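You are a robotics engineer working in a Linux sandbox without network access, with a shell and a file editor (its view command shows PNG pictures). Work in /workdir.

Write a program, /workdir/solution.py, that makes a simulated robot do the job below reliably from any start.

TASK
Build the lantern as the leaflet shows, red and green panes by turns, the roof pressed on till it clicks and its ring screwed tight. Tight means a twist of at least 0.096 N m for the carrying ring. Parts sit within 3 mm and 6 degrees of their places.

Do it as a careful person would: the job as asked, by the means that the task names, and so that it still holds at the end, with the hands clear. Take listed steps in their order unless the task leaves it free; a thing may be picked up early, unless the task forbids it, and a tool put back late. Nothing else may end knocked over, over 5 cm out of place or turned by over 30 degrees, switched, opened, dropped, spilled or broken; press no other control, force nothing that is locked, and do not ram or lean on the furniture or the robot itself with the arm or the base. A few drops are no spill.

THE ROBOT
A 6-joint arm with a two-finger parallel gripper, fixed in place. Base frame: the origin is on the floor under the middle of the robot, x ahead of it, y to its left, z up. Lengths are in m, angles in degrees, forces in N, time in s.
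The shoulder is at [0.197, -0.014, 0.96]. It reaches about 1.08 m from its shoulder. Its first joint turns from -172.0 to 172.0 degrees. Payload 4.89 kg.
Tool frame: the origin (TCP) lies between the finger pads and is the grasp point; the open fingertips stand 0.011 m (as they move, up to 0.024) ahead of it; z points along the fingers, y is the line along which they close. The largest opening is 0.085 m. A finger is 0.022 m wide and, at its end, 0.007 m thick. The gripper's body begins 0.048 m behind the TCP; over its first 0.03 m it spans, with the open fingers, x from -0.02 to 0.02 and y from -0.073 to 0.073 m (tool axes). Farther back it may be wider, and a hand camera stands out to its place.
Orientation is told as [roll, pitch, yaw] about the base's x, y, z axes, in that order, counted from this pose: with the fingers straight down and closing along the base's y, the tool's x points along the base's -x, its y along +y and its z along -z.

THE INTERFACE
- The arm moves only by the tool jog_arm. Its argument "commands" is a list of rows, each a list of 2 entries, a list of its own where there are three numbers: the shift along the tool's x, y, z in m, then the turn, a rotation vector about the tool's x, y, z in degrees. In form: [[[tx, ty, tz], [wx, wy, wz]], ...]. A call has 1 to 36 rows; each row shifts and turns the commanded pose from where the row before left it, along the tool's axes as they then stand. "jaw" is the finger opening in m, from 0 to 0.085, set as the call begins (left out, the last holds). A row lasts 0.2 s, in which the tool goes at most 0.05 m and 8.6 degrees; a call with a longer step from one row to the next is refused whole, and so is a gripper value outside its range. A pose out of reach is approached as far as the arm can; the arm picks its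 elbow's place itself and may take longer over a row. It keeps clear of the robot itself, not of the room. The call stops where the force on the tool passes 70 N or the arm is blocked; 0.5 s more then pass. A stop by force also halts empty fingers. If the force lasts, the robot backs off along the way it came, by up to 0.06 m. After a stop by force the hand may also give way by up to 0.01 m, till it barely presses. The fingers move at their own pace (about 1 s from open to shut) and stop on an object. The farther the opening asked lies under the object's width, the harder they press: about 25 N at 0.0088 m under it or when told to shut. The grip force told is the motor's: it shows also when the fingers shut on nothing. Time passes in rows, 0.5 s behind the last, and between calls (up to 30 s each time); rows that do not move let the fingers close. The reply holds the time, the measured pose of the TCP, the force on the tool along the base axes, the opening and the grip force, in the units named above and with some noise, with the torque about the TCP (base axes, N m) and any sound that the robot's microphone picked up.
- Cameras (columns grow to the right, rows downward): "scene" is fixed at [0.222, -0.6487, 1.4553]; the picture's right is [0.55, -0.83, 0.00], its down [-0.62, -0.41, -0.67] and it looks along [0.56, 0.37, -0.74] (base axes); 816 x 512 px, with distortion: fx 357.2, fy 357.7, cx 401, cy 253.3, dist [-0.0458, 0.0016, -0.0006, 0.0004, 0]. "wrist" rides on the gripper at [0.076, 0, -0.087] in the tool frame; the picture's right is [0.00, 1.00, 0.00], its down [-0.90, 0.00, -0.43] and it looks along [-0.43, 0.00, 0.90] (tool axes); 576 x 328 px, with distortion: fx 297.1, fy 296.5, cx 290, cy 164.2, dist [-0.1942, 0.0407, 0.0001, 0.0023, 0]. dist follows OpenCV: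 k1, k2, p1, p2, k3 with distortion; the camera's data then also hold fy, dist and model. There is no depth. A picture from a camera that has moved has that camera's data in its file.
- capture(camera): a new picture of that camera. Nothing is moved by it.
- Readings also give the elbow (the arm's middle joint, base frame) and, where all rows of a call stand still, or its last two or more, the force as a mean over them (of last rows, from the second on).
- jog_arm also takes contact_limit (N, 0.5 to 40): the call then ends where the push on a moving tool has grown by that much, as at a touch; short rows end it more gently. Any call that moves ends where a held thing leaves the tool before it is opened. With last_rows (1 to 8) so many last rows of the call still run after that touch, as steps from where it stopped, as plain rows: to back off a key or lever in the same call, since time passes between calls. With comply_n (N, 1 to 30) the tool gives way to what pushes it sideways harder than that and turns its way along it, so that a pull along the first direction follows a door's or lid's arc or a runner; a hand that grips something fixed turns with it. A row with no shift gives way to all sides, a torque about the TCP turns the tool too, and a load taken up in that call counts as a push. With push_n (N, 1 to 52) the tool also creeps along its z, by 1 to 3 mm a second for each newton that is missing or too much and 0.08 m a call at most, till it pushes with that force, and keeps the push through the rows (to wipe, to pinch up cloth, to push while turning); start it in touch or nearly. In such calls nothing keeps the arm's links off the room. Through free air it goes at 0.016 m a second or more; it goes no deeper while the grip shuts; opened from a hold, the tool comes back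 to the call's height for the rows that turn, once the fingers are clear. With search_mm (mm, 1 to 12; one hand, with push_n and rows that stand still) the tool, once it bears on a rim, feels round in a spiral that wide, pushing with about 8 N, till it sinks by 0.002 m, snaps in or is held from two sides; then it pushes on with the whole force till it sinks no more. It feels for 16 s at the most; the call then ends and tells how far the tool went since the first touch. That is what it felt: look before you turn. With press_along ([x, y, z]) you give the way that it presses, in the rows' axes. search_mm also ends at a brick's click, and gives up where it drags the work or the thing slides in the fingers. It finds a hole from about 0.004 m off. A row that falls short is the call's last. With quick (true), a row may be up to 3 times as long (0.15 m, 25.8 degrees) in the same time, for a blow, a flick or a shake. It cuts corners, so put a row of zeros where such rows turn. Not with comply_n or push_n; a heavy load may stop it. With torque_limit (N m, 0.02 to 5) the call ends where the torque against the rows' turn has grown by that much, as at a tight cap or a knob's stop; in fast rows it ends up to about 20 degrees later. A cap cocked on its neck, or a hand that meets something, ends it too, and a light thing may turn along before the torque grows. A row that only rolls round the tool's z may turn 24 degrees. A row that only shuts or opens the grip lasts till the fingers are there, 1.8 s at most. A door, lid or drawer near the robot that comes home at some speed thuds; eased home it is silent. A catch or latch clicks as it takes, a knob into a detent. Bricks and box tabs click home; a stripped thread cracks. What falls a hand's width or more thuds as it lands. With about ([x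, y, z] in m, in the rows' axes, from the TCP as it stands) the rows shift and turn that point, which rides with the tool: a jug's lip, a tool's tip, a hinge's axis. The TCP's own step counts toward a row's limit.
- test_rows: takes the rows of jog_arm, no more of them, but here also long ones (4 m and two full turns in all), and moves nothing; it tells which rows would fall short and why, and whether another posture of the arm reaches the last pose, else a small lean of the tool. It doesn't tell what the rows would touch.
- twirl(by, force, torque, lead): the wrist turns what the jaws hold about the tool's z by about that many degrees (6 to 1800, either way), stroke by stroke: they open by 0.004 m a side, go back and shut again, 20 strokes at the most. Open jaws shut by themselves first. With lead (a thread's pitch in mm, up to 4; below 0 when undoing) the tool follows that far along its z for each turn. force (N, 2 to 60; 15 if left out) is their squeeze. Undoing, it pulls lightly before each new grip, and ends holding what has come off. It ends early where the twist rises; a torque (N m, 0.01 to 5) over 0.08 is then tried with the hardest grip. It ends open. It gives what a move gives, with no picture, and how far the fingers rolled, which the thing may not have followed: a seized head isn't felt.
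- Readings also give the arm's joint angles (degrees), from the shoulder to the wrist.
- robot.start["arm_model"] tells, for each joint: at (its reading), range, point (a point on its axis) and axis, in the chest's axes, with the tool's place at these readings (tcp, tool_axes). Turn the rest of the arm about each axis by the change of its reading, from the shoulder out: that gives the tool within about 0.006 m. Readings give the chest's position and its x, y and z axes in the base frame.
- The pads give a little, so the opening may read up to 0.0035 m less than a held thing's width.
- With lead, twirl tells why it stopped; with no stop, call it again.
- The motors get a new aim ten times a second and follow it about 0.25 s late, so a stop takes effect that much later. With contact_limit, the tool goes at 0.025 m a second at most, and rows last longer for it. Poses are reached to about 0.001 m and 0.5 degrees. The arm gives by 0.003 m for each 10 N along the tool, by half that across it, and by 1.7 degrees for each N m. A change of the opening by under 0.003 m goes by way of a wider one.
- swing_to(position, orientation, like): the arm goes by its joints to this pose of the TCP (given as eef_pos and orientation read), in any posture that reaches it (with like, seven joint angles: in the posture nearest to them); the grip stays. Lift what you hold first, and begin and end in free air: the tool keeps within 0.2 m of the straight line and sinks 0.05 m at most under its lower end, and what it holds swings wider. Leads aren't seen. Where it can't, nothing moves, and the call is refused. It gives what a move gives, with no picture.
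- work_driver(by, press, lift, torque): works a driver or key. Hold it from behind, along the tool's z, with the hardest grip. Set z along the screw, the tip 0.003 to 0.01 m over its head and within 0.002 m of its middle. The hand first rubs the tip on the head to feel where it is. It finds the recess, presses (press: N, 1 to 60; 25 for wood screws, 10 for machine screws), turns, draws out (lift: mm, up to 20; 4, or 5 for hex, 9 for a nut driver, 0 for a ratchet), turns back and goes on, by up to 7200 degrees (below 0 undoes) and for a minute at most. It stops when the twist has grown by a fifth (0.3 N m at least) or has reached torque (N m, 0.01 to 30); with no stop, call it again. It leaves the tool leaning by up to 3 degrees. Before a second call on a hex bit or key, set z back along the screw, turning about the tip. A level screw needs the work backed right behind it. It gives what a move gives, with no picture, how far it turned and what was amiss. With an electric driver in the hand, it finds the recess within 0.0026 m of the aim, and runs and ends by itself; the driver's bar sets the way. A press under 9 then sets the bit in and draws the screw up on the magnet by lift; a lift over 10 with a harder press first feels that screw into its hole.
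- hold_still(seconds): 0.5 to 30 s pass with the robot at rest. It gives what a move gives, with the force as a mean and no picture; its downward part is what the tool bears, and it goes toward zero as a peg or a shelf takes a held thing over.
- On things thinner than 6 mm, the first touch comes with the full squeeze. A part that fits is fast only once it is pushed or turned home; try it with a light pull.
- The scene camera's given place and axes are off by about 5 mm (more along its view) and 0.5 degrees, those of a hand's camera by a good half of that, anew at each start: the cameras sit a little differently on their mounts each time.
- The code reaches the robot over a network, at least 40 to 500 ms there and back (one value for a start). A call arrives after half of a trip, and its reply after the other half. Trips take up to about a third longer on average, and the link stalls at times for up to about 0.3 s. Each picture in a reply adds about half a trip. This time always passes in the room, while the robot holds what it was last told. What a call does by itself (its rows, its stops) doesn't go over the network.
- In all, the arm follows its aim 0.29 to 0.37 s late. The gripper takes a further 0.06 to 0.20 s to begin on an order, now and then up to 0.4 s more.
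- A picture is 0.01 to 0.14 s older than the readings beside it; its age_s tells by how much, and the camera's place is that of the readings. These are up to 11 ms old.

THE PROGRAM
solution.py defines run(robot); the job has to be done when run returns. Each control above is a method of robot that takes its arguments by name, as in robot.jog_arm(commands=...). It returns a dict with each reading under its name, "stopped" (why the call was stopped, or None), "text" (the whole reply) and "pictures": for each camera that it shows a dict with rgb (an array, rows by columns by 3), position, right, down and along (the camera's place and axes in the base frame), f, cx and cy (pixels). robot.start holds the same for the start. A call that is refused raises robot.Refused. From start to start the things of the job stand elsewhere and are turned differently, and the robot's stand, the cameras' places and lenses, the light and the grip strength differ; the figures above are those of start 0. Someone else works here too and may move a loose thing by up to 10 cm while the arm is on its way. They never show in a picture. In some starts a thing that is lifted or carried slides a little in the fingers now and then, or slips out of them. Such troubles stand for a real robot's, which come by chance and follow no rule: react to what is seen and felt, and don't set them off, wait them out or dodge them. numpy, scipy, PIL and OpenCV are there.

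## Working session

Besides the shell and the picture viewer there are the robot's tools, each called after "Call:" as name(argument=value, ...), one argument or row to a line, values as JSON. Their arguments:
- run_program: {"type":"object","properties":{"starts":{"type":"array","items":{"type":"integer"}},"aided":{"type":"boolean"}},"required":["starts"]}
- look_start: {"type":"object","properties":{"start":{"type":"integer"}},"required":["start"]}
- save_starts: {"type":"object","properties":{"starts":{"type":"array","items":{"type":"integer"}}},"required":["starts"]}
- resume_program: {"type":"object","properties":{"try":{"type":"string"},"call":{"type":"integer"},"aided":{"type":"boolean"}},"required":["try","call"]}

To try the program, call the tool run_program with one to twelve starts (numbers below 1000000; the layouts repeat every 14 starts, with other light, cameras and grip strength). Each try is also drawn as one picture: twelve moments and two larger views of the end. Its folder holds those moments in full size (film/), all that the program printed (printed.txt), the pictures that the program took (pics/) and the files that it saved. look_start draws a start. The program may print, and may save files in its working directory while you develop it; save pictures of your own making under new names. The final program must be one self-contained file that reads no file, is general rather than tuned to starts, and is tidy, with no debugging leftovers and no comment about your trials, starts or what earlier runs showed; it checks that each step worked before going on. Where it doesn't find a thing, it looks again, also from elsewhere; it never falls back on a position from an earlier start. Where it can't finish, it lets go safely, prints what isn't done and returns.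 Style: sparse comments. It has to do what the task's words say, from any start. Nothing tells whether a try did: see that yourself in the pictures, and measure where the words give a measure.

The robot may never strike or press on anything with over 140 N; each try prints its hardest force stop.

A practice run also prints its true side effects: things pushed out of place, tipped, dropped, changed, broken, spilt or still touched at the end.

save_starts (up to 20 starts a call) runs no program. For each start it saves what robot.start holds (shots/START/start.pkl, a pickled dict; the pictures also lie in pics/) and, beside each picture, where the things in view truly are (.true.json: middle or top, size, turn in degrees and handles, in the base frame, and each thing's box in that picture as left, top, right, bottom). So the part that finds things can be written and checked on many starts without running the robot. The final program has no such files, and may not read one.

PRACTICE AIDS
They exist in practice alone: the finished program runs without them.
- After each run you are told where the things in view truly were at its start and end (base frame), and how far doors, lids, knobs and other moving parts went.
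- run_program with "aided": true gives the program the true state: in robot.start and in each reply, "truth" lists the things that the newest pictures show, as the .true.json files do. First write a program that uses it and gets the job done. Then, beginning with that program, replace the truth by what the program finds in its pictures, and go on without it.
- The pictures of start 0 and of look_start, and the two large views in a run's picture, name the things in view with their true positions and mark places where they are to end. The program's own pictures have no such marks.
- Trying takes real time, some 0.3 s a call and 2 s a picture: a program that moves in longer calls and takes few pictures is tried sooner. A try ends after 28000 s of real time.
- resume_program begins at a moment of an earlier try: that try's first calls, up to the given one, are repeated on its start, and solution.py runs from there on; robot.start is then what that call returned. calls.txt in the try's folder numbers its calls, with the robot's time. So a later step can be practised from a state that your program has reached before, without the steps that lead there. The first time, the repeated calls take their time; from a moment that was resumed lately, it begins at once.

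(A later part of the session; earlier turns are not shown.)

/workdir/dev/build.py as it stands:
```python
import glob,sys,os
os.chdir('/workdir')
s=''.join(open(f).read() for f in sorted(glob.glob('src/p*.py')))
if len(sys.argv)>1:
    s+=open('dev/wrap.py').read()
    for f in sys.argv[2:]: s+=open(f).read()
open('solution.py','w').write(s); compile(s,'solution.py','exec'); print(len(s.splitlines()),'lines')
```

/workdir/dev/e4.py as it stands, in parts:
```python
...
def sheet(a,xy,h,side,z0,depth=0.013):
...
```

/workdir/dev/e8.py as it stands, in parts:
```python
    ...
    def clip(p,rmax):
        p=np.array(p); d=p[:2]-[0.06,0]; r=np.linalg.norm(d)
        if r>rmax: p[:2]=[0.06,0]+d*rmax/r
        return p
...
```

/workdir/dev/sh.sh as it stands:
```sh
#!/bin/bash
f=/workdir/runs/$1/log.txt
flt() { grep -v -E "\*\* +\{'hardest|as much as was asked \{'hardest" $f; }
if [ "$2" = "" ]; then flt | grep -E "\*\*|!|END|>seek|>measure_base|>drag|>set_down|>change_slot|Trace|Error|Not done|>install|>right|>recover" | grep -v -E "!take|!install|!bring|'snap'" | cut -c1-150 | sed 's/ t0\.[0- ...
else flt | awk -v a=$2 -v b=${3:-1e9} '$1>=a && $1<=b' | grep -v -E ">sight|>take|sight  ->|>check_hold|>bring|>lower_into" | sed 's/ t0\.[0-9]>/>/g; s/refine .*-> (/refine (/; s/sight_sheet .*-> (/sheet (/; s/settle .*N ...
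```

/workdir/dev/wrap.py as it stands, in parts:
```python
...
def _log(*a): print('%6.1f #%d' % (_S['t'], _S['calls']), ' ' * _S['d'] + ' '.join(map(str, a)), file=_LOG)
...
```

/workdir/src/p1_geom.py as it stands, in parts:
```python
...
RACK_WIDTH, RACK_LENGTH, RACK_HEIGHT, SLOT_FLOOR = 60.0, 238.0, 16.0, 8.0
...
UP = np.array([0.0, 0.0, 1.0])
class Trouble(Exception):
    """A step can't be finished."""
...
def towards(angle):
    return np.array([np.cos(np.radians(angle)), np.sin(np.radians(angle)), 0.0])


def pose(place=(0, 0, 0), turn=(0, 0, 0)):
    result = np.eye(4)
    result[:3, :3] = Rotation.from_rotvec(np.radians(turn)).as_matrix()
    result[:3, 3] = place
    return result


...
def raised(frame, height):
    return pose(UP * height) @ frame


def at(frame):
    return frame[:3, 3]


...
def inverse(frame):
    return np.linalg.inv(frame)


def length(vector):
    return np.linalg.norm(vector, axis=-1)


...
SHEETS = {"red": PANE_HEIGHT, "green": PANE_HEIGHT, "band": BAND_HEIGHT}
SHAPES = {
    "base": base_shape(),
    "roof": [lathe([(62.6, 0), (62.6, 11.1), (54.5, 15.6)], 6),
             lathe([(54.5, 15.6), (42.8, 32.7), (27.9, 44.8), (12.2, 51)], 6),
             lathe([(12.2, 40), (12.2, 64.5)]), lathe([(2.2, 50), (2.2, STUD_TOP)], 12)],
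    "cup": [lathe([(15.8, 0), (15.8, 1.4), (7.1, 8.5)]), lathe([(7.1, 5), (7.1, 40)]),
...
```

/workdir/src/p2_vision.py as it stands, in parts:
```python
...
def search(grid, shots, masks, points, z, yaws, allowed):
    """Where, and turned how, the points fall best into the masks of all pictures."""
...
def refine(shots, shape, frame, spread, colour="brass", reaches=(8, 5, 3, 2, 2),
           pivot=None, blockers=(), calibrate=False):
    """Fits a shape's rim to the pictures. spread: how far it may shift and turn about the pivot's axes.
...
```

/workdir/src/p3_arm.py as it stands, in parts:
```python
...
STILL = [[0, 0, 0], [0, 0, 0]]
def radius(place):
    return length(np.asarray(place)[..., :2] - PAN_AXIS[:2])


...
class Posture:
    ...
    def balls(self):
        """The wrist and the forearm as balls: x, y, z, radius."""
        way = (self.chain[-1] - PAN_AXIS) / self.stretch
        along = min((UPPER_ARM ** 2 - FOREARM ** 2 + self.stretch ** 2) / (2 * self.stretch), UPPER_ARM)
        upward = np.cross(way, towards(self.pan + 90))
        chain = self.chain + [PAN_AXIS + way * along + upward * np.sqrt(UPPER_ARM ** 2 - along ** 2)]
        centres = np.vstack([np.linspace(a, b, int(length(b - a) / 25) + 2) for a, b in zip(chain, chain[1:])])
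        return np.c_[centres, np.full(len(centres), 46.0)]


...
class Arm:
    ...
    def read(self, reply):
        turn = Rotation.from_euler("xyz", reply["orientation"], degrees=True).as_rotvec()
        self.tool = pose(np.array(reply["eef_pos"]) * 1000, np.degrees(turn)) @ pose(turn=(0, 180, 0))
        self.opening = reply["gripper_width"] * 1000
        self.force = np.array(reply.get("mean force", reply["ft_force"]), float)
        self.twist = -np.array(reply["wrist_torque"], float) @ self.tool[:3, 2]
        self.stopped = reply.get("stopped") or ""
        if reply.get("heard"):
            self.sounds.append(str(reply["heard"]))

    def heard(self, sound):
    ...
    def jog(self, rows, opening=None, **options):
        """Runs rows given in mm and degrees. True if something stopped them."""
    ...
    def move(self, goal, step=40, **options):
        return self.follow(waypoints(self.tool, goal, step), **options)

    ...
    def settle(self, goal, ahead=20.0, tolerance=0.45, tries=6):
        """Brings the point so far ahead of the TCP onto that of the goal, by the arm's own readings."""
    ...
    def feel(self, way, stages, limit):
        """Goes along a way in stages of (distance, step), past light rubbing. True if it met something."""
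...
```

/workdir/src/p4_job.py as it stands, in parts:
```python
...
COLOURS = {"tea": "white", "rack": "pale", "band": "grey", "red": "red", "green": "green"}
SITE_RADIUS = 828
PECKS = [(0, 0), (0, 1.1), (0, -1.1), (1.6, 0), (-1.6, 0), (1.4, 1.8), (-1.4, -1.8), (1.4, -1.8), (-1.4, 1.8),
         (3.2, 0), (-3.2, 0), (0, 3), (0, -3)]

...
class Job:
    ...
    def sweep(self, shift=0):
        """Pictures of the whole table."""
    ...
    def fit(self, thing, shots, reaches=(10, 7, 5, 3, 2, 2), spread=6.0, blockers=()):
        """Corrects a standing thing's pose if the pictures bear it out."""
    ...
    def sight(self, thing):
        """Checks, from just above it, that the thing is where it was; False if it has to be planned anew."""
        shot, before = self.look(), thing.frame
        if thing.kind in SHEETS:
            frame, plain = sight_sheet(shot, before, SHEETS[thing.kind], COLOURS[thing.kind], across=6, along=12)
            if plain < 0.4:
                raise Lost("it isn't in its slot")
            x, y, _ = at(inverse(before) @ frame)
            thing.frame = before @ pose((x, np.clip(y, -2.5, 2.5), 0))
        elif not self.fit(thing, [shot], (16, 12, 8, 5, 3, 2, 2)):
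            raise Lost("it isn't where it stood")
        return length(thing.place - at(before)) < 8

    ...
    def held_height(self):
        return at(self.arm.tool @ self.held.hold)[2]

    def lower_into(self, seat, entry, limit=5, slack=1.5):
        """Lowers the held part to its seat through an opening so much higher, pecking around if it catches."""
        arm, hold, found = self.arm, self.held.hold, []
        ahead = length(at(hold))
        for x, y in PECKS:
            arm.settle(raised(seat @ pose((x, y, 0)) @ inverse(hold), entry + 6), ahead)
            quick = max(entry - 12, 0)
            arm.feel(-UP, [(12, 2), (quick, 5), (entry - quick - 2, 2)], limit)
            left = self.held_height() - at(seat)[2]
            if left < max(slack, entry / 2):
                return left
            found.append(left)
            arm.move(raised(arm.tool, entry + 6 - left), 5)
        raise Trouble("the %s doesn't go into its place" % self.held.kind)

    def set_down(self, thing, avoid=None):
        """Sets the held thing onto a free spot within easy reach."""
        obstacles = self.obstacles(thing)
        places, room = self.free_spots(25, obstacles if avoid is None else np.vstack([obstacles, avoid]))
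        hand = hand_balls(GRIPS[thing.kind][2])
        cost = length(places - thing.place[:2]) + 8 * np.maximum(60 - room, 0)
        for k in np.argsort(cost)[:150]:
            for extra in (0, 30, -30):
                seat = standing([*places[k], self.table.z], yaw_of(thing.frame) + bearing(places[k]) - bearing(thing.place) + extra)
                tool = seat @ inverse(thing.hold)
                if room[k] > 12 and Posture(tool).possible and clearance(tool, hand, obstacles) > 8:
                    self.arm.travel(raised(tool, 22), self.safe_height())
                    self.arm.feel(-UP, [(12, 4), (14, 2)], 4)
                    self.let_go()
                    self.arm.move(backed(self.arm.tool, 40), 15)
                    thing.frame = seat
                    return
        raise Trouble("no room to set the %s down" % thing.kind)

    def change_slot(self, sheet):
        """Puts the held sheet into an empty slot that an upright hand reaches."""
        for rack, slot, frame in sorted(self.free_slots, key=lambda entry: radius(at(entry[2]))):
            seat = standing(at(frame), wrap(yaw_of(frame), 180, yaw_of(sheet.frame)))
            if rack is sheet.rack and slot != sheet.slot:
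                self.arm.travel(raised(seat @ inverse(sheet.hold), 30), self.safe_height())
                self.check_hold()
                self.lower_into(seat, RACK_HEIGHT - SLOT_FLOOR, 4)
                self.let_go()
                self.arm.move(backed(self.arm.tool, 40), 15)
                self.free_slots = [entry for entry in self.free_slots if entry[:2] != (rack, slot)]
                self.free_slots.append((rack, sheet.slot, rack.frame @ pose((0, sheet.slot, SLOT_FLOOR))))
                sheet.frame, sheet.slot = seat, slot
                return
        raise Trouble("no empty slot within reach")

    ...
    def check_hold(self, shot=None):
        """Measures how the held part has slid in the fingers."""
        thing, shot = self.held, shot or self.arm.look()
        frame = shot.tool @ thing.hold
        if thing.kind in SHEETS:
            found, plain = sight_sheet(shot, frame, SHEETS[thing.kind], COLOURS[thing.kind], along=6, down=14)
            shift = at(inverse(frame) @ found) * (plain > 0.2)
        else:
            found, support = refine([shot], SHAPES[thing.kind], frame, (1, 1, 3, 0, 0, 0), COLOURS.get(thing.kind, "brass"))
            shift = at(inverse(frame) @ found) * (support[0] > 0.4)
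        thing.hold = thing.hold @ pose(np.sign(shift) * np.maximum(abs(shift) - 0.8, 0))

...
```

View /workdir/v/a.png

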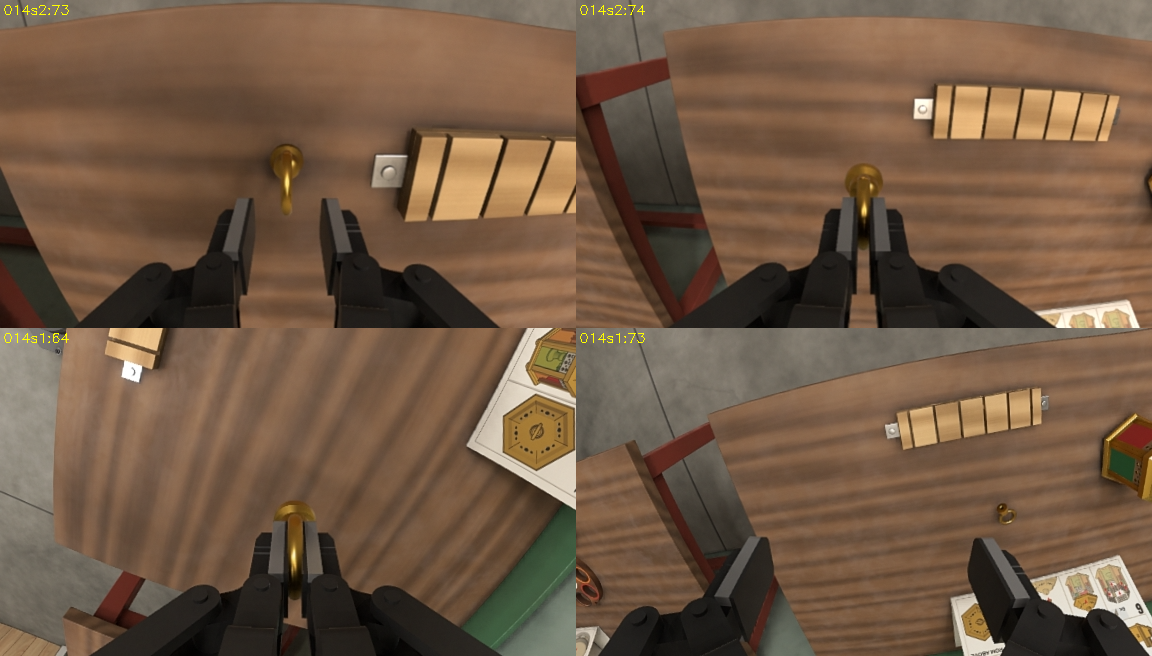

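```bash
cd /workdir; python3 - <<'E'
p='src/p3_arm.py'; s=open(p).read()
s=s.replace('''        return np.c_[centres, np.full(len(centres), 46.0)]''','''        housing = self.chain[-1] - np.outer((0, 15, 30), towards(self.pan + 90))
        return np.vstack([np.c_[centres, np.full(len(centres), 46.0)], np.c_[housing, np.full(3, 52.0)]])''')
s=s.replace('''        self.stopped = reply.get("stopped") or ""
''','''        self.stopped = reply.get("stopped") or ""
        if "leant on" in reply["text"]:
            self.stopped += " the arm leant on something"
''')
open(p,'w').write(s)
p='src/p4_job.py'; s=open(p).read()
s=s.replace("thing.frame = before @ pose((x, np.clip(y, -2.5, 2.5), 0))","thing.frame = before @ pose((x, y, 0))")
s=s.replace("COLOURS[thing.kind], across=6, along=12)","COLOURS[thing.kind], across=9, along=12)")
old=s[s.index('''        else:
            found, support = refine([shot], SHAPES[thing.kind], frame, (1, 1, 3'''):s.index("        thing.hold = thing.hold @ pose(np.sign(shift)")]
s=s.replace(old,'''        else:
            fits = [refine([shot], SHAPES[thing.kind], raised(frame, -drop), (1, 1, 3, 0, 0, 0),
                           COLOURS.get(thing.kind, "brass"), (5, 3, 2, 2)) for drop in range(0, 17, 4)]
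            found, support = max(fits, key=lambda fit: fit[1][0])
            shift = at(inverse(frame) @ found) * (support[0] > 0.3)
''')
old=s[s.index("    def lower_into("):s.index("    def set_down(")]
s=s.replace(old,'''    def lower_into(self, seat, entry, limit=4):
        """Lowers the held part to its seat through an opening so much higher, feeling around if it catches."""
        arm, thing = self.arm, self.held
        for x, y in PECKS:
            arm.settle(raised(seat @ pose((x, y, 0)) @ inverse(thing.hold), entry + 6), length(at(thing.hold)))
            quick = max(entry - 12, 0)
            arm.feel(-UP, [(12, 2), (quick, 5), (entry - quick - 2, 2)], limit)
            if thing.kind == "ring" and self.held_height() - at(seat)[2] > 1.5 and self.ring_is_fast():
                return
            if self.held_height() - at(seat)[2] > 1.5 and thing.kind in SHEETS:
                self.check_hold()
            if abs(self.held_height() - at(seat)[2] - entry) < 2.5 and thing.kind in SHEETS:
                arm.jog([STILL] * 3, push_n=6, search_mm=4, press_along=list(-UP @ arm.tool[:3, :3]))
                arm.feel(-UP, [(max(self.held_height() - at(seat)[2], 0) + 3, 3)], limit)
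            left = self.held_height() - at(seat)[2]
            if left < max(1.5, entry / 2):
                return left
            arm.move(raised(arm.tool, entry + 6 - left), 5)
        raise Trouble("the %s doesn't go into its place" % thing.kind)

    def ring_is_fast(self):
        fast = self.arm.jog([[(0, 0, -0.5), (0, 0, 0)]] * 8, contact_limit=2.5)
        return fast

''')
s=s.replace("PECKS = [(0, 0), (0, 1.1), (0, -1.1), (1.6, 0), (-1.6, 0), (1.4, 1.8), (-1.4, -1.8), (1.4, -1.8), (-1.4, 1.8),\n         (3.2, 0), (-3.2, 0), (0, 3), (0, -3)]","PECKS = [(0, 0), (0, 1.5), (0, -1.5), (2, 0), (-2, 0), (0, 3), (0, -3)]")
s=s.replace("self.free_slots.append((rack, sheet.slot, rack.frame @ pose((0, sheet.slot, SLOT_FLOOR))))","self.free_slots.append((rack, sheet.slot, sheet.frame))")
open(p,'w').write(s)
E
cat > dev/skip.py <<'E'

# dev: on an unrecovered drop, look at the outcome and go on with the next part
_inst = Job.install
def _inst2(self, kind, *a, **k):
    try: return _inst(self, kind, *a, **k)
    except Trouble as e:
        _log('!SKIP', kind, e)
        if self.held: raise
        thing = min((t for t in self.loose if t.kind == kind), key=lambda t: radius(t.place)); self.loose.remove(thing)
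        self.arm.move(raised(self.arm.tool, 60)); self.sweep()
Job.install = _inst2
Job.seek0 = Job.seek
E
sed -i 's/for _ in range(5):\n            try:/XX/' src/p4_job.py; python3 dev/build.py dev dev/skip.py
```

```text
1330 lines
```

Call:
run_program(
  starts=[3,4,5,6,7,8,9,10,11,12,13,16],
  aided=true,
)

```text
start 3: the program ran to its end; ended at 836 s after 500 calls; force stops 0; side effects: none; picture: runs/015_start3/film.png
truly, at the start (base frame, m): lantern base middle [0.867, -0.318, 0.795], turned 122.0 degrees; red glass pane middle [1.018, 0.0, 0.779], turned -45.0 degrees; red glass pane middle [0.99, -0.028, 0.779], turned -45.0 degrees; green glass pane middle [0.962, -0.057, 0.779], turned -45.0 degrees; red glass pane middle [0.933, -0.085, 0.779], turned -45.0 degrees; green glass pane middle [0.905, -0.113, 0.779], turned -45.0 degrees; green glass pane middle [0.877, -0.141, 0.779], turned -45.0 degrees; pierced band middle [0.636, -0.382, 0.762], turned -45.0 degrees; pierced band middle [0.608, -0.41, 0.762], turned -45.0 degrees; pierced band middle [0.58, -0.438, 0.762], turned -45.0 degrees; pierced band middle [0.552, -0.467, 0.762], turned -45.0 degrees; pierced band middle [0.523, -0.495, 0.762], turned -45.0 degrees; pierced band middle [0.495, -0.523, 0.762], turned -45.0 degrees; candle cup middle [1.119, -0.122, 0.765], turned 23.0 degrees; tea light middle [0.976, -0.178, 0.748], turned 123.0 degrees; lantern roof middle [0.729, -0.568, 0.777], turned -129.0 degrees
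truly, at the end (base frame, m): lantern base middle [0.845, -0.256, 0.795], turned 123.0 degrees; red glass pane middle [0.82, -0.303, 0.789], turned -27.0 degrees; green glass pane middle [0.791, -0.258, 0.789], turned -87.0 degrees; pierced band middle [0.82, -0.303, 0.834], turned -27.0 degrees; pierced band middle [0.791, -0.259, 0.834], turned -87.0 degrees; candle cup middle [1.119, -0.122, 0.765], turned 23.0 degrees; lantern roof middle [0.845, -0.256, 0.879], turned -121.0 degrees; carrying ring middle [0.845, -0.256, 0.933], turned 64.0 degrees

start 4: the program ran to its end; ended at 726 s after 379 calls; force stops 0; side effects: none; picture: runs/015_start4/film.png
truly, at the start (base frame, m): lantern base middle [0.834, -0.338, 0.795], turned 50.0 degrees; red glass pane middle [0.877, 0.0, 0.779], turned -45.0 degrees; red glass pane middle [0.849, -0.028, 0.779], turned -45.0 degrees; green glass pane middle [0.82, -0.057, 0.779], turned -45.0 degrees; red glass pane middle [0.792, -0.085, 0.779], turned -45.0 degrees; green glass pane middle [0.764, -0.113, 0.779], turned -45.0 degrees; green glass pane middle [0.735, -0.141, 0.779], turned -45.0 degrees; pierced band middle [0.495, -0.382, 0.762], turned -45.0 degrees; pierced band middle [0.467, -0.41, 0.762], turned -45.0 degrees; pierced band middle [0.438, -0.438, 0.762], turned -45.0 degrees; pierced band middle [0.41, -0.467, 0.762], turned -45.0 degrees; pierced band middle [0.382, -0.495, 0.762], turned -45.0 degrees; pierced band middle [0.354, -0.523, 0.762], turned -45.0 degrees; candle cup middle [0.909, -0.077, 0.765], turned 53.0 degrees; tea light middle [0.508, -0.242, 0.748], turned -136.0 degrees; lantern roof middle [0.582, -0.639, 0.777], turned -68.0 degrees
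truly, at the end (base frame, m): lantern base middle [0.807, -0.345, 0.795], turned 41.0 degrees; red glass pane middle [0.756, -0.328, 0.789], turned -109.0 degrees; red glass pane middle [0.847, -0.309, 0.789], turned -49.0 degrees; green glass pane middle [0.797, -0.293, 0.789], turned 11.0 degrees; pierced band middle [0.797, -0.293, 0.834], turned 11.0 degrees; pierced band middle [0.757, -0.328, 0.834], turned -109.0 degrees; lantern roof middle [0.807, -0.345, 0.879], turned -82.0 degrees; carrying ring middle [0.807, -0.345, 0.933], turned 55.0 degrees; leaflet middle [1.017, -0.566, 0.873], turned -135.0 degrees

start 5: the program ran to its end; ended at 943 s after 498 calls; force stops 0; side effects: none; picture: runs/015_start5/film.png
truly, at the start (base frame, m): lantern base middle [0.874, -0.329, 0.795], turned 91.0 degrees; red glass pane middle [1.018, 0.071, 0.779], turned -45.0 degrees; red glass pane middle [0.99, 0.042, 0.779], turned -45.0 degrees; green glass pane middle [0.962, 0.014, 0.779], turned -45.0 degrees; red glass pane middle [0.933, -0.014, 0.779], turned -45.0 degrees; green glass pane middle [0.905, -0.042, 0.779], turned -45.0 degrees; green glass pane middle [0.877, -0.071, 0.779], turned -45.0 degrees; pierced band middle [0.636, -0.311, 0.762], turned -45.0 degrees; pierced band middle [0.608, -0.339, 0.762], turned -45.0 degrees; pierced band middle [0.58, -0.368, 0.762], turned -45.0 degrees; pierced band middle [0.552, -0.396, 0.762], turned -45.0 degrees; pierced band middle [0.523, -0.424, 0.762], turned -45.0 degrees; pierced band middle [0.495, -0.453, 0.762], turned -45.0 degrees; candle cup middle [0.796, -0.196, 0.765], turned -33.0 degrees; tea light middle [0.972, -0.116, 0.748], turned -51.0 degrees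; lantern roof middle [0.735, -0.478, 0.777], turned 23.0 degrees
truly, at the end (base frame, m): lantern base middle [0.813, -0.322, 0.795], turned 71.0 degrees; red glass pane middle [0.777, -0.282, 0.789], turned 41.0 degrees; green glass pane middle [0.76, -0.332, 0.789], turned -79.0 degrees; green glass pane middle [0.829, -0.272, 0.789], turned -19.0 degrees; pierced band middle [0.778, -0.282, 0.834], turned 41.0 degrees; pierced band middle [0.83, -0.271, 0.834], turned -19.0 degrees; lantern roof middle [0.813, -0.322, 0.879], turned 11.0 degrees; carrying ring middle [0.813, -0.322, 0.933], turned 66.0 degrees; leaflet middle [1.105, -0.521, 0.873], turned -133.0 degrees

start 6: the program ran to its end; ended at 733 s after 461 calls; force stops 0; side effects: none; picture: runs/015_start6/film.png
truly, at the start (base frame, m): lantern base middle [0.763, -0.296, 0.795], turned -38.0 degrees; red glass pane middle [0.948, 0.0, 0.779], turned -45.0 degrees; red glass pane middle [0.919, -0.028, 0.779], turned -45.0 degrees; green glass pane middle [0.891, -0.057, 0.779], turned -45.0 degrees; red glass pane middle [0.863, -0.085, 0.779], turned -45.0 degrees; green glass pane middle [0.834, -0.113, 0.779], turned -45.0 degrees; green glass pane middle [0.806, -0.141, 0.779], turned -45.0 degrees; pierced band middle [0.566, -0.382, 0.762], turned -45.0 degrees; pierced band middle [0.537, -0.41, 0.762], turned -45.0 degrees; pierced band middle [0.509, -0.438, 0.762], turned -45.0 degrees; pierced band middle [0.481, -0.467, 0.762], turned -45.0 degrees; pierced band middle [0.453, -0.495, 0.762], turned -45.0 degrees; pierced band middle [0.424, -0.523, 0.762], turned -45.0 degrees; candle cup middle [0.981, -0.288, 0.765], turned -101.0 degrees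; tea light middle [0.967, -0.182, 0.748], turned 154.0 degrees; lantern roof middle [0.618, -0.559, 0.777], turned 113.0 degrees
truly, at the end (base frame, m): lantern base middle [0.763, -0.296, 0.795], turned -38.0 degrees; red glass pane middle [0.721, -0.263, 0.789], turned 52.0 degrees; green glass pane middle [0.713, -0.316, 0.789], turned -68.0 degrees; green glass pane middle [0.77, -0.243, 0.789], turned -8.0 degrees; pierced band middle [0.72, -0.263, 0.834], turned 52.0 degrees; pierced band middle [0.771, -0.243, 0.834], turned -8.0 degrees; lantern roof middle [0.763, -0.296, 0.879], turned 142.0 degrees; carrying ring middle [0.763, -0.296, 0.933], turned 67.0 degrees; leaflet middle [0.968, -0.578, 0.873], turned -130.0 degrees

start 7: the program ran to its end; ended at 725 s after 418 calls; force stops 0; side effects: none; picture: runs/015_start7/film.png
truly, at the start (base frame, m): lantern base middle [0.764, -0.259, 0.795], turned -139.0 degrees; red glass pane middle [0.983, 0.035, 0.779], turned -45.0 degrees; red glass pane middle [0.955, 0.007, 0.779], turned -45.0 degrees; green glass pane middle [0.926, -0.021, 0.779], turned -45.0 degrees; red glass pane middle [0.898, -0.05, 0.779], turned -45.0 degrees; green glass pane middle [0.87, -0.078, 0.779], turned -45.0 degrees; green glass pane middle [0.841, -0.106, 0.779], turned -45.0 degrees; pierced band middle [0.601, -0.346, 0.762], turned -45.0 degrees; pierced band middle [0.573, -0.375, 0.762], turned -45.0 degrees; pierced band middle [0.544, -0.403, 0.762], turned -45.0 degrees; pierced band middle [0.516, -0.431, 0.762], turned -45.0 degrees; pierced band middle [0.488, -0.46, 0.762], turned -45.0 degrees; pierced band middle [0.46, -0.488, 0.762], turned -45.0 degrees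; candle cup middle [0.92, -0.24, 0.765], turned -16.0 degrees; tea light middle [1.018, -0.277, 0.748], turned -19.0 degrees; lantern roof middle [0.726, -0.53, 0.777], turned 107.0 degrees
truly, at the end (base frame, m): lantern base middle [0.764, -0.259, 0.795], turned -139.0 degrees; red glass pane middle [0.712, -0.242, 0.789], turned -109.0 degrees; green glass pane middle [0.753, -0.206, 0.789], turned 11.0 degrees; pierced band middle [0.713, -0.242, 0.834], turned -109.0 degrees; pierced band middle [0.752, -0.207, 0.834], turned 11.0 degrees; lantern roof middle [0.764, -0.259, 0.879], turned 98.0 degrees; carrying ring middle [0.763, -0.259, 0.933], turned -115.0 degrees

start 8: the program ran to its end; ended at 677 s after 359 calls; force stops 0; side effects: none; picture: runs/015_start8/film.png
truly, at the start (base frame, m): lantern base middle [0.758, -0.332, 0.795], turned -63.0 degrees; red glass pane middle [0.912, -0.035, 0.779], turned -45.0 degrees; red glass pane middle [0.884, -0.064, 0.779], turned -45.0 degrees; green glass pane middle [0.856, -0.092, 0.779], turned -45.0 degrees; red glass pane middle [0.827, -0.12, 0.779], turned -45.0 degrees; green glass pane middle [0.799, -0.148, 0.779], turned -45.0 degrees; green glass pane middle [0.771, -0.177, 0.779], turned -45.0 degrees; pierced band middle [0.53, -0.417, 0.762], turned -45.0 degrees; pierced band middle [0.502, -0.445, 0.762], turned -45.0 degrees; pierced band middle [0.474, -0.474, 0.762], turned -45.0 degrees; pierced band middle [0.445, -0.502, 0.762], turned -45.0 degrees; pierced band middle [0.417, -0.53, 0.762], turned -45.0 degrees; pierced band middle [0.389, -0.559, 0.762], turned -45.0 degrees; candle cup middle [0.914, -0.24, 0.765], turned 131.0 degrees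; tea light middle [0.682, -0.23, 0.748], turned 138.0 degrees; lantern roof middle [0.65, -0.507, 0.777], turned -71.0 degrees
truly, at the end (base frame, m): lantern base middle [0.758, -0.332, 0.795], turned -63.0 degrees; red glass pane middle [0.734, -0.284, 0.789], turned 27.0 degrees; green glass pane middle [0.705, -0.328, 0.789], turned -93.0 degrees; green glass pane middle [0.787, -0.287, 0.789], turned -33.0 degrees; pierced band middle [0.734, -0.283, 0.834], turned 26.0 degrees; pierced band middle [0.704, -0.329, 0.834], turned -94.0 degrees; lantern roof middle [0.758, -0.332, 0.879], turned -67.0 degrees; carrying ring middle [0.758, -0.332, 0.933], turned -122.0 degrees; leaflet middle [0.91, -0.632, 0.873], turned -140.0 degrees

start 9: the program ran to its end; ended at 780 s after 456 calls; force stops 0; side effects: none; picture: runs/015_start9/film.png
truly, at the start (base frame, m): lantern base middle [0.748, -0.218, 0.795], turned 151.0 degrees; red glass pane middle [1.018, 0.071, 0.779], turned -45.0 degrees; red glass pane middle [0.99, 0.042, 0.779], turned -45.0 degrees; green glass pane middle [0.962, 0.014, 0.779], turned -45.0 degrees; red glass pane middle [0.933, -0.014, 0.779], turned -45.0 degrees; green glass pane middle [0.905, -0.042, 0.779], turned -45.0 degrees; green glass pane middle [0.877, -0.071, 0.779], turned -45.0 degrees; pierced band middle [0.636, -0.311, 0.762], turned -45.0 degrees; pierced band middle [0.608, -0.339, 0.762], turned -45.0 degrees; pierced band middle [0.58, -0.368, 0.762], turned -45.0 degrees; pierced band middle [0.552, -0.396, 0.762], turned -45.0 degrees; pierced band middle [0.523, -0.424, 0.762], turned -45.0 degrees; pierced band middle [0.495, -0.453, 0.762], turned -45.0 degrees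; candle cup middle [0.896, -0.425, 0.765], turned -104.0 degrees; tea light middle [0.911, -0.247, 0.748], turned 19.0 degrees; lantern roof middle [0.711, -0.488, 0.777], turned -150.0 degrees
truly, at the end (base frame, m): lantern base middle [0.748, -0.218, 0.795], turned 151.0 degrees; red glass pane middle [0.748, -0.272, 0.789], turned 1.0 degrees; green glass pane middle [0.702, -0.246, 0.789], turned -59.0 degrees; pierced band middle [0.748, -0.272, 0.834], turned 1.0 degrees; pierced band middle [0.701, -0.245, 0.834], turned -59.0 degrees; lantern roof middle [0.748, -0.218, 0.879], turned -153.0 degrees; carrying ring middle [0.748, -0.218, 0.933], turned 64.0 degrees

start 10: the program ran to its end; ended at 783 s after 493 calls; force stops 0; side effects: none; picture: runs/015_start10/film.png
truly, at the start (base frame, m): lantern base middle [0.618, -0.238, 0.795], turned -33.0 degrees; red glass pane middle [0.841, -0.035, 0.779], turned -45.0 degrees; red glass pane middle [0.813, -0.064, 0.779], turned -45.0 degrees; green glass pane middle [0.785, -0.092, 0.779], turned -45.0 degrees; red glass pane middle [0.757, -0.12, 0.779], turned -45.0 degrees; green glass pane middle [0.728, -0.148, 0.779], turned -45.0 degrees; green glass pane middle [0.7, -0.177, 0.779], turned -45.0 degrees; pierced band middle [0.46, -0.417, 0.762], turned -45.0 degrees; pierced band middle [0.431, -0.445, 0.762], turned -45.0 degrees; pierced band middle [0.403, -0.474, 0.762], turned -45.0 degrees; pierced band middle [0.375, -0.502, 0.762], turned -45.0 degrees; pierced band middle [0.346, -0.53, 0.762], turned -45.0 degrees; pierced band middle [0.318, -0.559, 0.762], turned -45.0 degrees; candle cup middle [0.883, -0.182, 0.765], turned 113.0 degrees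; tea light middle [0.802, 0.014, 0.748], turned -141.0 degrees; lantern roof middle [0.598, -0.537, 0.777], turned 167.0 degrees
truly, at the end (base frame, m): lantern base middle [0.59, -0.319, 0.795], turned -26.0 degrees; red glass pane middle [0.542, -0.295, 0.789], turned -116.0 degrees; red glass pane middle [0.634, -0.289, 0.789], turned -56.0 degrees; green glass pane middle [0.586, -0.265, 0.789], turned 4.0 degrees; pierced band middle [0.586, -0.266, 0.834], turned 4.0 degrees; pierced band middle [0.541, -0.295, 0.834], turned -116.0 degrees; pierced band middle [0.332, -0.546, 0.758], turned -41.0 degrees; lantern roof middle [0.59, -0.319, 0.879], turned 150.0 degrees; carrying ring middle [0.59, -0.319, 0.933], turned 47.0 degrees

start 11: the program ran to its end; ended at 944 s after 470 calls; force stops 0; side effects: none; picture: runs/015_start11/film.png
truly, at the start (base frame, m): lantern base middle [0.807, -0.208, 0.795], turned 92.0 degrees; red glass pane middle [0.912, 0.106, 0.779], turned -45.0 degrees; red glass pane middle [0.884, 0.078, 0.779], turned -45.0 degrees; green glass pane middle [0.856, 0.049, 0.779], turned -45.0 degrees; red glass pane middle [0.827, 0.021, 0.779], turned -45.0 degrees; green glass pane middle [0.799, -0.007, 0.779], turned -45.0 degrees; green glass pane middle [0.771, -0.035, 0.779], turned -45.0 degrees; pierced band middle [0.53, -0.276, 0.762], turned -45.0 degrees; pierced band middle [0.502, -0.304, 0.762], turned -45.0 degrees; pierced band middle [0.474, -0.332, 0.762], turned -45.0 degrees; pierced band middle [0.445, -0.361, 0.762], turned -45.0 degrees; pierced band middle [0.417, -0.389, 0.762], turned -45.0 degrees; pierced band middle [0.389, -0.417, 0.762], turned -45.0 degrees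; candle cup middle [0.659, -0.392, 0.765], turned -144.0 degrees; tea light middle [1.037, 0.06, 0.748], turned 75.0 degrees; lantern roof middle [0.634, -0.598, 0.777], turned 60.0 degrees
truly, at the end (base frame, m): lantern base middle [0.807, -0.208, 0.795], turned 92.0 degrees; red glass pane middle [0.759, -0.183, 0.789], turned 62.0 degrees; green glass pane middle [0.761, -0.236, 0.789], turned -58.0 degrees; green glass pane middle [0.805, -0.155, 0.789], turned 2.0 degrees; pierced band middle [0.759, -0.182, 0.834], turned 62.0 degrees; pierced band middle [0.805, -0.155, 0.834], turned 2.0 degrees; lantern roof middle [0.807, -0.208, 0.879], turned 92.0 degrees; carrying ring middle [0.806, -0.208, 0.933], turned -112.0 degrees; leaflet middle [0.966, -0.384, 0.873], turned -132.0 degrees

start 12: the program ran to its end; ended at 826 s after 485 calls; force stops 0; side effects: none; picture: runs/015_start12/film.png
truly, at the start (base frame, m): lantern base middle [0.75, -0.146, 0.795], turned 3.0 degrees; red glass pane middle [1.018, 0.071, 0.779], turned -45.0 degrees; red glass pane middle [0.99, 0.042, 0.779], turned -45.0 degrees; green glass pane middle [0.962, 0.014, 0.779], turned -45.0 degrees; red glass pane middle [0.933, -0.014, 0.779], turned -45.0 degrees; green glass pane middle [0.905, -0.042, 0.779], turned -45.0 degrees; green glass pane middle [0.877, -0.071, 0.779], turned -45.0 degrees; pierced band middle [0.636, -0.311, 0.762], turned -45.0 degrees; pierced band middle [0.608, -0.339, 0.762], turned -45.0 degrees; pierced band middle [0.58, -0.368, 0.762], turned -45.0 degrees; pierced band middle [0.552, -0.396, 0.762], turned -45.0 degrees; pierced band middle [0.523, -0.424, 0.762], turned -45.0 degrees; pierced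 band middle [0.495, -0.453, 0.762], turned -45.0 degrees; candle cup middle [0.929, -0.266, 0.765], turned 127.0 degrees; tea light middle [0.95, -0.158, 0.748], turned -144.0 degrees; lantern roof middle [0.693, -0.456, 0.777], turned 123.0 degrees
truly, at the end (base frame, m): lantern base middle [0.749, -0.146, 0.795], turned 3.0 degrees; red glass pane middle [0.725, -0.194, 0.789], turned -27.0 degrees; green glass pane middle [0.696, -0.15, 0.789], turned -87.0 degrees; pierced band middle [0.726, -0.194, 0.834], turned -27.0 degrees; pierced band middle [0.696, -0.149, 0.834], turned -87.0 degrees; lantern roof middle [0.749, -0.146, 0.879], turned 120.0 degrees; carrying ring middle [0.75, -0.146, 0.933], turned 68.0 degrees

start 13: the program ran to its end; ended at 730 s after 421 calls; force stops 0; side effects: none; picture: runs/015_start13/film.png
truly, at the start (base frame, m): lantern base middle [0.765, -0.3, 0.795], turned 117.0 degrees; red glass pane middle [0.912, 0.035, 0.779], turned -45.0 degrees; red glass pane middle [0.884, 0.007, 0.779], turned -45.0 degrees; green glass pane middle [0.856, -0.021, 0.779], turned -45.0 degrees; red glass pane middle [0.827, -0.05, 0.779], turned -45.0 degrees; green glass pane middle [0.799, -0.078, 0.779], turned -45.0 degrees; green glass pane middle [0.771, -0.106, 0.779], turned -45.0 degrees; pierced band middle [0.53, -0.346, 0.762], turned -45.0 degrees; pierced band middle [0.502, -0.375, 0.762], turned -45.0 degrees; pierced band middle [0.474, -0.403, 0.762], turned -45.0 degrees; pierced band middle [0.445, -0.431, 0.762], turned -45.0 degrees; pierced band middle [0.417, -0.46, 0.762], turned -45.0 degrees; pierced band middle [0.389, -0.488, 0.762], turned -45.0 degrees; candle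 cup middle [0.91, -0.163, 0.765], turned -86.0 degrees; tea light middle [1.013, 0.057, 0.748], turned 161.0 degrees; lantern roof middle [0.582, -0.582, 0.777], turned 4.0 degrees
truly, at the end (base frame, m): lantern base middle [0.765, -0.3, 0.795], turned 116.0 degrees; red glass pane middle [0.74, -0.252, 0.789], turned 27.0 degrees; green glass pane middle [0.712, -0.296, 0.789], turned -94.0 degrees; green glass pane middle [0.794, -0.255, 0.789], turned -34.0 degrees; pierced band middle [0.74, -0.252, 0.834], turned 26.0 degrees; pierced band middle [0.795, -0.255, 0.834], turned -34.0 degrees; pierced band middle [0.712, -0.296, 0.834], turned -94.0 degrees; lantern roof middle [0.765, -0.3, 0.879], turned -7.0 degrees; carrying ring middle [0.765, -0.3, 0.933], turned -121.0 degrees; leaflet middle [0.942, -0.612, 0.873], turned -131.0 degrees

start 16: the program ran to its end; ended at 872 s after 496 calls; force stops 0; side effects: none; picture: runs/015_start16/film.png
truly, at the start (base frame, m): lantern base middle [0.99, -0.31, 0.795], turned 56.0 degrees; red glass pane middle [0.983, -0.035, 0.779], turned -45.0 degrees; red glass pane middle [0.955, -0.064, 0.779], turned -45.0 degrees; green glass pane middle [0.926, -0.092, 0.779], turned -45.0 degrees; red glass pane middle [0.898, -0.12, 0.779], turned -45.0 degrees; green glass pane middle [0.87, -0.148, 0.779], turned -45.0 degrees; green glass pane middle [0.841, -0.177, 0.779], turned -45.0 degrees; pierced band middle [0.601, -0.417, 0.762], turned -45.0 degrees; pierced band middle [0.573, -0.445, 0.762], turned -45.0 degrees; pierced band middle [0.544, -0.474, 0.762], turned -45.0 degrees; pierced band middle [0.516, -0.502, 0.762], turned -45.0 degrees; pierced band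 middle [0.488, -0.53, 0.762], turned -45.0 degrees; pierced band middle [0.46, -0.559, 0.762], turned -45.0 degrees; candle cup middle [0.83, -0.519, 0.765], turned 117.0 degrees; tea light middle [0.833, -0.386, 0.748], turned -167.0 degrees; lantern roof middle [0.66, -0.639, 0.777], turned 98.0 degrees
truly, at the end (base frame, m): lantern base middle [0.814, -0.334, 0.795], turned 23.0 degrees; red glass pane middle [0.771, -0.303, 0.789], turned 54.0 degrees; green glass pane middle [0.82, -0.281, 0.789], turned -6.0 degrees; pierced band middle [0.771, -0.303, 0.834], turned 53.0 degrees; pierced band middle [0.82, -0.281, 0.834], turned -7.0 degrees; lantern roof middle [0.814, -0.334, 0.879], turned 80.0 degrees; carrying ring middle [0.814, -0.334, 0.933], turned -125.0 degrees
```

```bash
cd /workdir; for r in runs/015*; do echo == $r; N=14 dev/sh.sh $(basename $r) | grep -v -E "measure_base|set_down|^[a-z]*@[0-9]* " | cut -c1-120; done
```

```text
== runs/015_start10
 19.7 #16 >drag_base [ 597.91 -266.9 ]
 29.5 #18 >seek base@<621.0 -237.5 740.1 y27.0>
>cup@72 >tea@101 >red@131 >red@166 >red@201 >green@238 >green@266 
 276.6 #175 !pick Lost it slipped out of the fingers
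>green@304 >band@339 >band@371 >band@403 >band@433 >band@457 >band@486 
 499.1 #323 **  7: the held thing left the tool {} <325.1 -556.4 911.7 y-46.3> w0.2
 514.6 #335 !pick Lost the fingers shut on the wrong width
 529.3 #346 !pick Lost the fingers shut on the wrong width
 542.1 #355 !pick Lost the fingers shut on the wrong width
 556.0 #365 !pick Lost the fingers shut on the wrong width
 556.0 #365 !SKIP band could not fit the band
>roof@575 
 587.8 #390 !pick Lost it slipped out of the fingers
== runs/015_start11
>cup@86 
 94.4 #44 !sight Lost it isn't where it stood
 94.4 #44 !pick Lost it isn't where it stood
 94.4 #44 >seek cup@<657.7 -391.0 739.6 y0.0>
>tea@182 
>red@252 >red@292 >red@331 >green@371 >green@414 >green@454 >band@499 >band@541 >band@579 
 618.7 #316 **  3: it sank and bears again, or is held from two sides {'the tool went since the first touch': [0.001, 0.
>band@623 >band@661 >band@698 >roof@732 >ring@771 
 927.5 #459 **  30: the torque grew by the amount asked {} <806.7 -206.9 949.3 y-109.4> w9.1
 943.3 #470 END real 1087 s, cpu 21 mount [-1.14 0.61 -1.79]
== runs/015_start12
>cup@48 >tea@87 >red@123 >red@157 
 171.9 #105 >change_slot red@<989.8 42.9 748.4 y-45.0>
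>red@221 
 237.3 #144 >change_slot red@<1018.3 70.6 748.4 y-45.3>
 255.4 #154 **  3: it sank and bears again, or is held from two sides {'the tool went since the first touch': [0.0009, 0
 299.4 #179 ** {'the tool went since the first touch': [-0.0001, -0.0014, -0.0798]} <725.9 -194.1 836.0 y-26.6> w2.8
>green@305 >green@342 >green@379 >band@418 >band@454 >band@493 >band@523 
 561.5 #343 **  3: it sank and bears again, or is held from two sides {'the tool went since the first touch': [-0.0009, 
>band@565 >band@604 >roof@638 >ring@667 
 692.8 #427 **  7: the force on the tool changed by as much as was asked {'heard': 'pop'} <749.6 -145.9 953.5 y63.2> w6.
 812.1 #474 **  30: the torque grew by the amount asked {} <749.6 -145.7 949.9 y-110.2> w8.7
 826.0 #485 END real 1060 s, cpu 11 mount [1.39 0.16 3.6 ]
== runs/015_start13
>cup@43 >tea@73 
>red@132 >red@170 >red@209 >green@246 >green@275 >green@314 >band@351 >band@387 >band@419 >band@446 >band@479 >band@506 
 596.3 #362 **  3: the force on the tool changed by as much as was asked {'heard': 'pop'} <765.6 -299.7 954.2 y56.6> w6.
 716.3 #410 **  30: the torque grew by the amount asked {} <765.7 -300.0 951.5 y-118.5> w9.2
 729.7 #421 END real 924 s, cpu 10 mount [-1.79 3.77 -0.69]
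== runs/015_start16
 77.6 #41 >drag_base [ 801.98 -303.06]
 103.5 #54 >seek base@<804.5 -300.7 738.7 y-3.7>
>cup@148 >tea@185 >red@212 
 247.8 #141 ** {'the tool went since the first touch': [0.0009, -0.0013, -0.0801]} <864.0 -314.0 835.6 y-66.6> w2.7
>red@253 >red@293 
 307.4 #177 >change_slot red@<983.6 -35.5 748.0 y-45.4>
>green@356 >green@395 >green@429 >band@462 
 478.1 #279 **  9: the held thing left the tool {} <606.1 -444.3 912.2 y-49.1> w0.1
>band@508 >band@536 >band@570 
 586.8 #345 **  9: the held thing left the tool {} <539.4 -498.4 910.4 y-49.2> w0.1
>band@621 >band@652 >roof@680 >ring@711 
== runs/015_start3
 56.3 #30 >drag_base [ 813.86 -303.17]
 60.7 #32 >seek base@<867.1 -317.7 738.4 y2.1>
>cup@102 
 102.8 #58 !pick Trouble no way to grip the cup
 102.8 #58 !SKIP cup no way to grip the cup
>tea@132 >red@163 >red@195 
 208.0 #125 >change_slot red@<990.0 -28.6 747.6 y-45.0>
 229.1 #138 **  3: it sank and bears again, or is held from two sides {'the tool went since the first touch': [0.0008, 0
>red@267 
 279.6 #170 >change_slot red@<1018.5 0.1 747.6 y-45.2>
>green@323 >green@363 >green@396 
== runs/015_start4
 22.9 #16 >drag_base [ 802. -339.27]
>cup@69 >tea@99 >red@134 >red@174 >red@204 >green@238 >green@273 
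 285.1 #154 !pick Lost it slipped out of the fingers
>green@319 >band@352 >band@383 >band@410 >band@437 >band@470 >band@501 >roof@532 >ring@565 
 599.1 #329 **  6: the force on the tool changed by as much as was asked {'heard': 'pop'} <806.2 -345.4 956.8 y51.3> w6.
 711.4 #368 **  30: the torque grew by the amount asked {} <806.7 -345.5 951.6 y-123.2> w9.2
 725.8 #379 END real 880 s, cpu 12 mount [ 2.6 1.48 -1.91]
== runs/015_start5
 88.9 #46 >drag_base [ 814.08 -303.62]
>cup@132 >tea@171 >red@203 >red@241 
 258.7 #141 >change_slot red@<990.1 42.3 747.9 y-44.9>
 275.1 #150 **  3: it sank and bears again, or is held from two sides {'the tool went since the first touch': [0.0009, 0
>red@318 
 331.0 #181 >change_slot red@<1018.7 70.6 747.9 y-44.8>
>green@384 >green@435 >green@464 
 501.6 #267 ** {'the tool went since the first touch': [-0.0014, 0.0017, -0.0801]} <848.2 -362.3 834.2 y41.4> w2.9
>band@508 >band@540 >band@577 >band@608 >band@649 >band@679 
>roof@741 >ring@773 
== runs/015_start6
>cup@42 
>tea@99 
>red@150 >red@181 >red@211 >green@246 >green@279 >green@312 >band@346 >band@381 >band@407 
 421.5 #276 **  4: the held thing left the tool {} <538.0 -409.8 842.8 y-45.3> w0.0
>band@452 >band@481 >band@506 >roof@542 >ring@570 
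 714.9 #443 **  30: the torque grew by the amount asked {} <762.6 -296.6 948.7 y-107.6> w8.5
 733.2 #461 END real 913 s, cpu 10 mount [ 0.99 0.22 -2.2 ]
== runs/015_start7
>cup@46 >tea@82 
>red@141 >red@175 >red@212 
 227.8 #140 >change_slot red@<982.4 35.1 748.3 y-45.0>
>green@277 >green@308 >green@345 >band@374 >band@405 >band@434 >band@461 >band@489 >band@513 >roof@542 >ring@572 
 600.2 #365 **  7: the force on the tool changed by as much as was asked {'heard': 'pop'} <763.7 -259.1 954.2 y61.5> w5.
 712.0 #407 **  30: the torque grew by the amount asked {} <763.7 -258.7 949.0 y-112.6> w9.3
 725.4 #418 END real 907 s, cpu 10 mount [2.27 1.56 1.38]
== runs/015_start8
>cup@51 >tea@87 >red@112 >red@145 >red@176 >green@207 >green@242 >green@271 >band@308 >band@339 >band@371 
 403.4 #224 **  3: it sank and bears again, or is held from two sides {'the tool went since the first touch': [0.0, 0.00
>band@407 >band@436 >band@464 >roof@494 >ring@518 
 552.4 #310 **  7: the force on the tool changed by as much as was asked {'heard': 'pop'} <758.1 -331.9 952.8 y56.4> w6.
 662.9 #348 **  30: the torque grew by the amount asked {} <757.9 -331.5 949.5 y-119.7> w9.5
 676.9 #359 END real 840 s, cpu 10 mount [-0.74 -1.84 -2.28]
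== runs/015_start9
>cup@43 
>tea@95 >red@121 >red@155 
 165.6 #101 >change_slot red@<990.6 42.0 748.2 y-45.0>
 223.0 #135 ** {'the tool went since the first touch': [-0.0002, 0.0022, -0.0802]} <701.4 -190.6 835.9 y60.6> w2.9
>red@229 
 243.4 #147 >change_slot red@<1018.9 70.2 748.2 y-45.2>
>green@293 >green@324 >green@350 
 390.8 #235 ** {'the tool went since the first touch': [0.0001, 0.0019, -0.0802]} <796.0 -243.4 835.5 y60.4> w2.7
>band@396 >band@428 >band@459 
 488.6 #295 **  3: it sank and bears again, or is held from two sides {'the tool went since the first touch': [-0.0006, 
>band@492 >band@524 >band@552 >roof@591 >ring@618 
 657.7 #405 **  7: the force on the tool changed by as much as was asked {'heard': 'pop'} <747.3 -217.9 952.9 y60.7> w5.
```

```bash
cd /workdir; cat > dev/slips.py <<'E'
import glob,re,sys
for pat in sys.argv[1:]:
  for f in sorted(glob.glob(f'/workdir/runs/{pat}*/log.txt')):
    L=open(f).read().splitlines(); ev=[]; kind=None; tg=0; last={}
    for i,l in enumerate(L):
        try: t=float(l.split()[0])
        except: continue
        m=re.search(r'>pick (\w+)',l)
        if m: kind=m[1]; sl=0
        if ' grip ' in l: tg=t
        if 'slipped out' in l and 'slipped out' not in L[i-1]:
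            m=re.search(r'row (\d+).*<\S+ \S+ (\S+)',L[i-1]) if 'left the tool' in L[i-1] else None
            ev.append(f'DROP {kind}@{t:.0f} +{t-tg:.1f}s'+(f' z{m[2]}' if m else '')+(' thud' if 'thud' in L[i-1] else ''))
        m=re.search(r'sight_sheet.* d\[ *(\S+) +(\S+) +([-\d.]+)',l)
        if m and float(m[3])<-1.8: ev.append(f'slide {kind} {m[3]}')
        m=re.search(r'TRUTH (lantern base|candle cup|tea light|lantern roof|carrying ring) \[ *(\S+) +(\S+) +([\d.]+)',l)
        if m:
            p=[float(x) for x in m.groups()[1:]]; o=last.get(m[1]); last[m[1]]=p
            if o and abs(o[2]-p[2])<2 and p[2]<800 and max(abs(o[0]-p[0]),abs(o[1]-p[1]))>4: ev.append(f'moved {m[1].split()[1]}@{t:.0f} {p[0]-o[0]:.0f},{p[1]-o[1]:.0f}')
    print(f.split('/')[3],'; '.join(ev))
E
python3 dev/slips.py 013 014 015
```

```text
013_start0 slide red -3.25; slide red -7.25; DROP green@231 +1.5s; slide green -5.; DROP band@481 +3.5s z909.6
014_start1 moved cup@78 -289,-103; moved light@143 -344,-51; slide green -7.25; slide band -3.; DROP band@481 +2.7s z816.1; DROP band@494 +1.7s; DROP ring@668 +7.6s z980.3 thud
014_start2 moved light@55 -116,-84; moved cup@79 -199,229; moved base@99 -179,-35; moved base@139 -9,16; slide red -5.25
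014_start3 moved light@67 -211,30; moved cup@98 -462,-133; moved base@112 -44,23
014_start5 moved cup@65 -21,61; moved light@94 -292,-68; moved base@109 -61,6
015_start10 moved base@30 -28,-81; DROP green@277 +1.5s; DROP band@499 +3.4s z911.7; DROP roof@588 +1.5s
015_start11 moved cup@94 -47,-60; moved light@218 -370,-169
015_start12 
015_start13 moved light@104 -163,-229
015_start16 moved light@54 -104,-72; moved cup@81 -198,241; moved base@104 -176,-24; DROP band@478 +4.1s z912.2; DROP band@587 +4.0s z910.4
015_start3 moved base@61 -22,62; moved light@61 -210,31
015_start4 moved base@47 -27,-7; slide green -5.5; DROP green@285 +1.9s
015_start5 moved cup@65 -20,61; moved light@92 -292,-66; moved base@110 -61,6
015_start6 moved cup@71 -300,128; moved light@127 -285,23; slide red -5.; slide red -6.25; DROP band@422 +2.6s z842.8
015_start7 moved light@113 -252,-124; slide red -2.
015_start8 
015_start9 moved cup@72 -106,61
```

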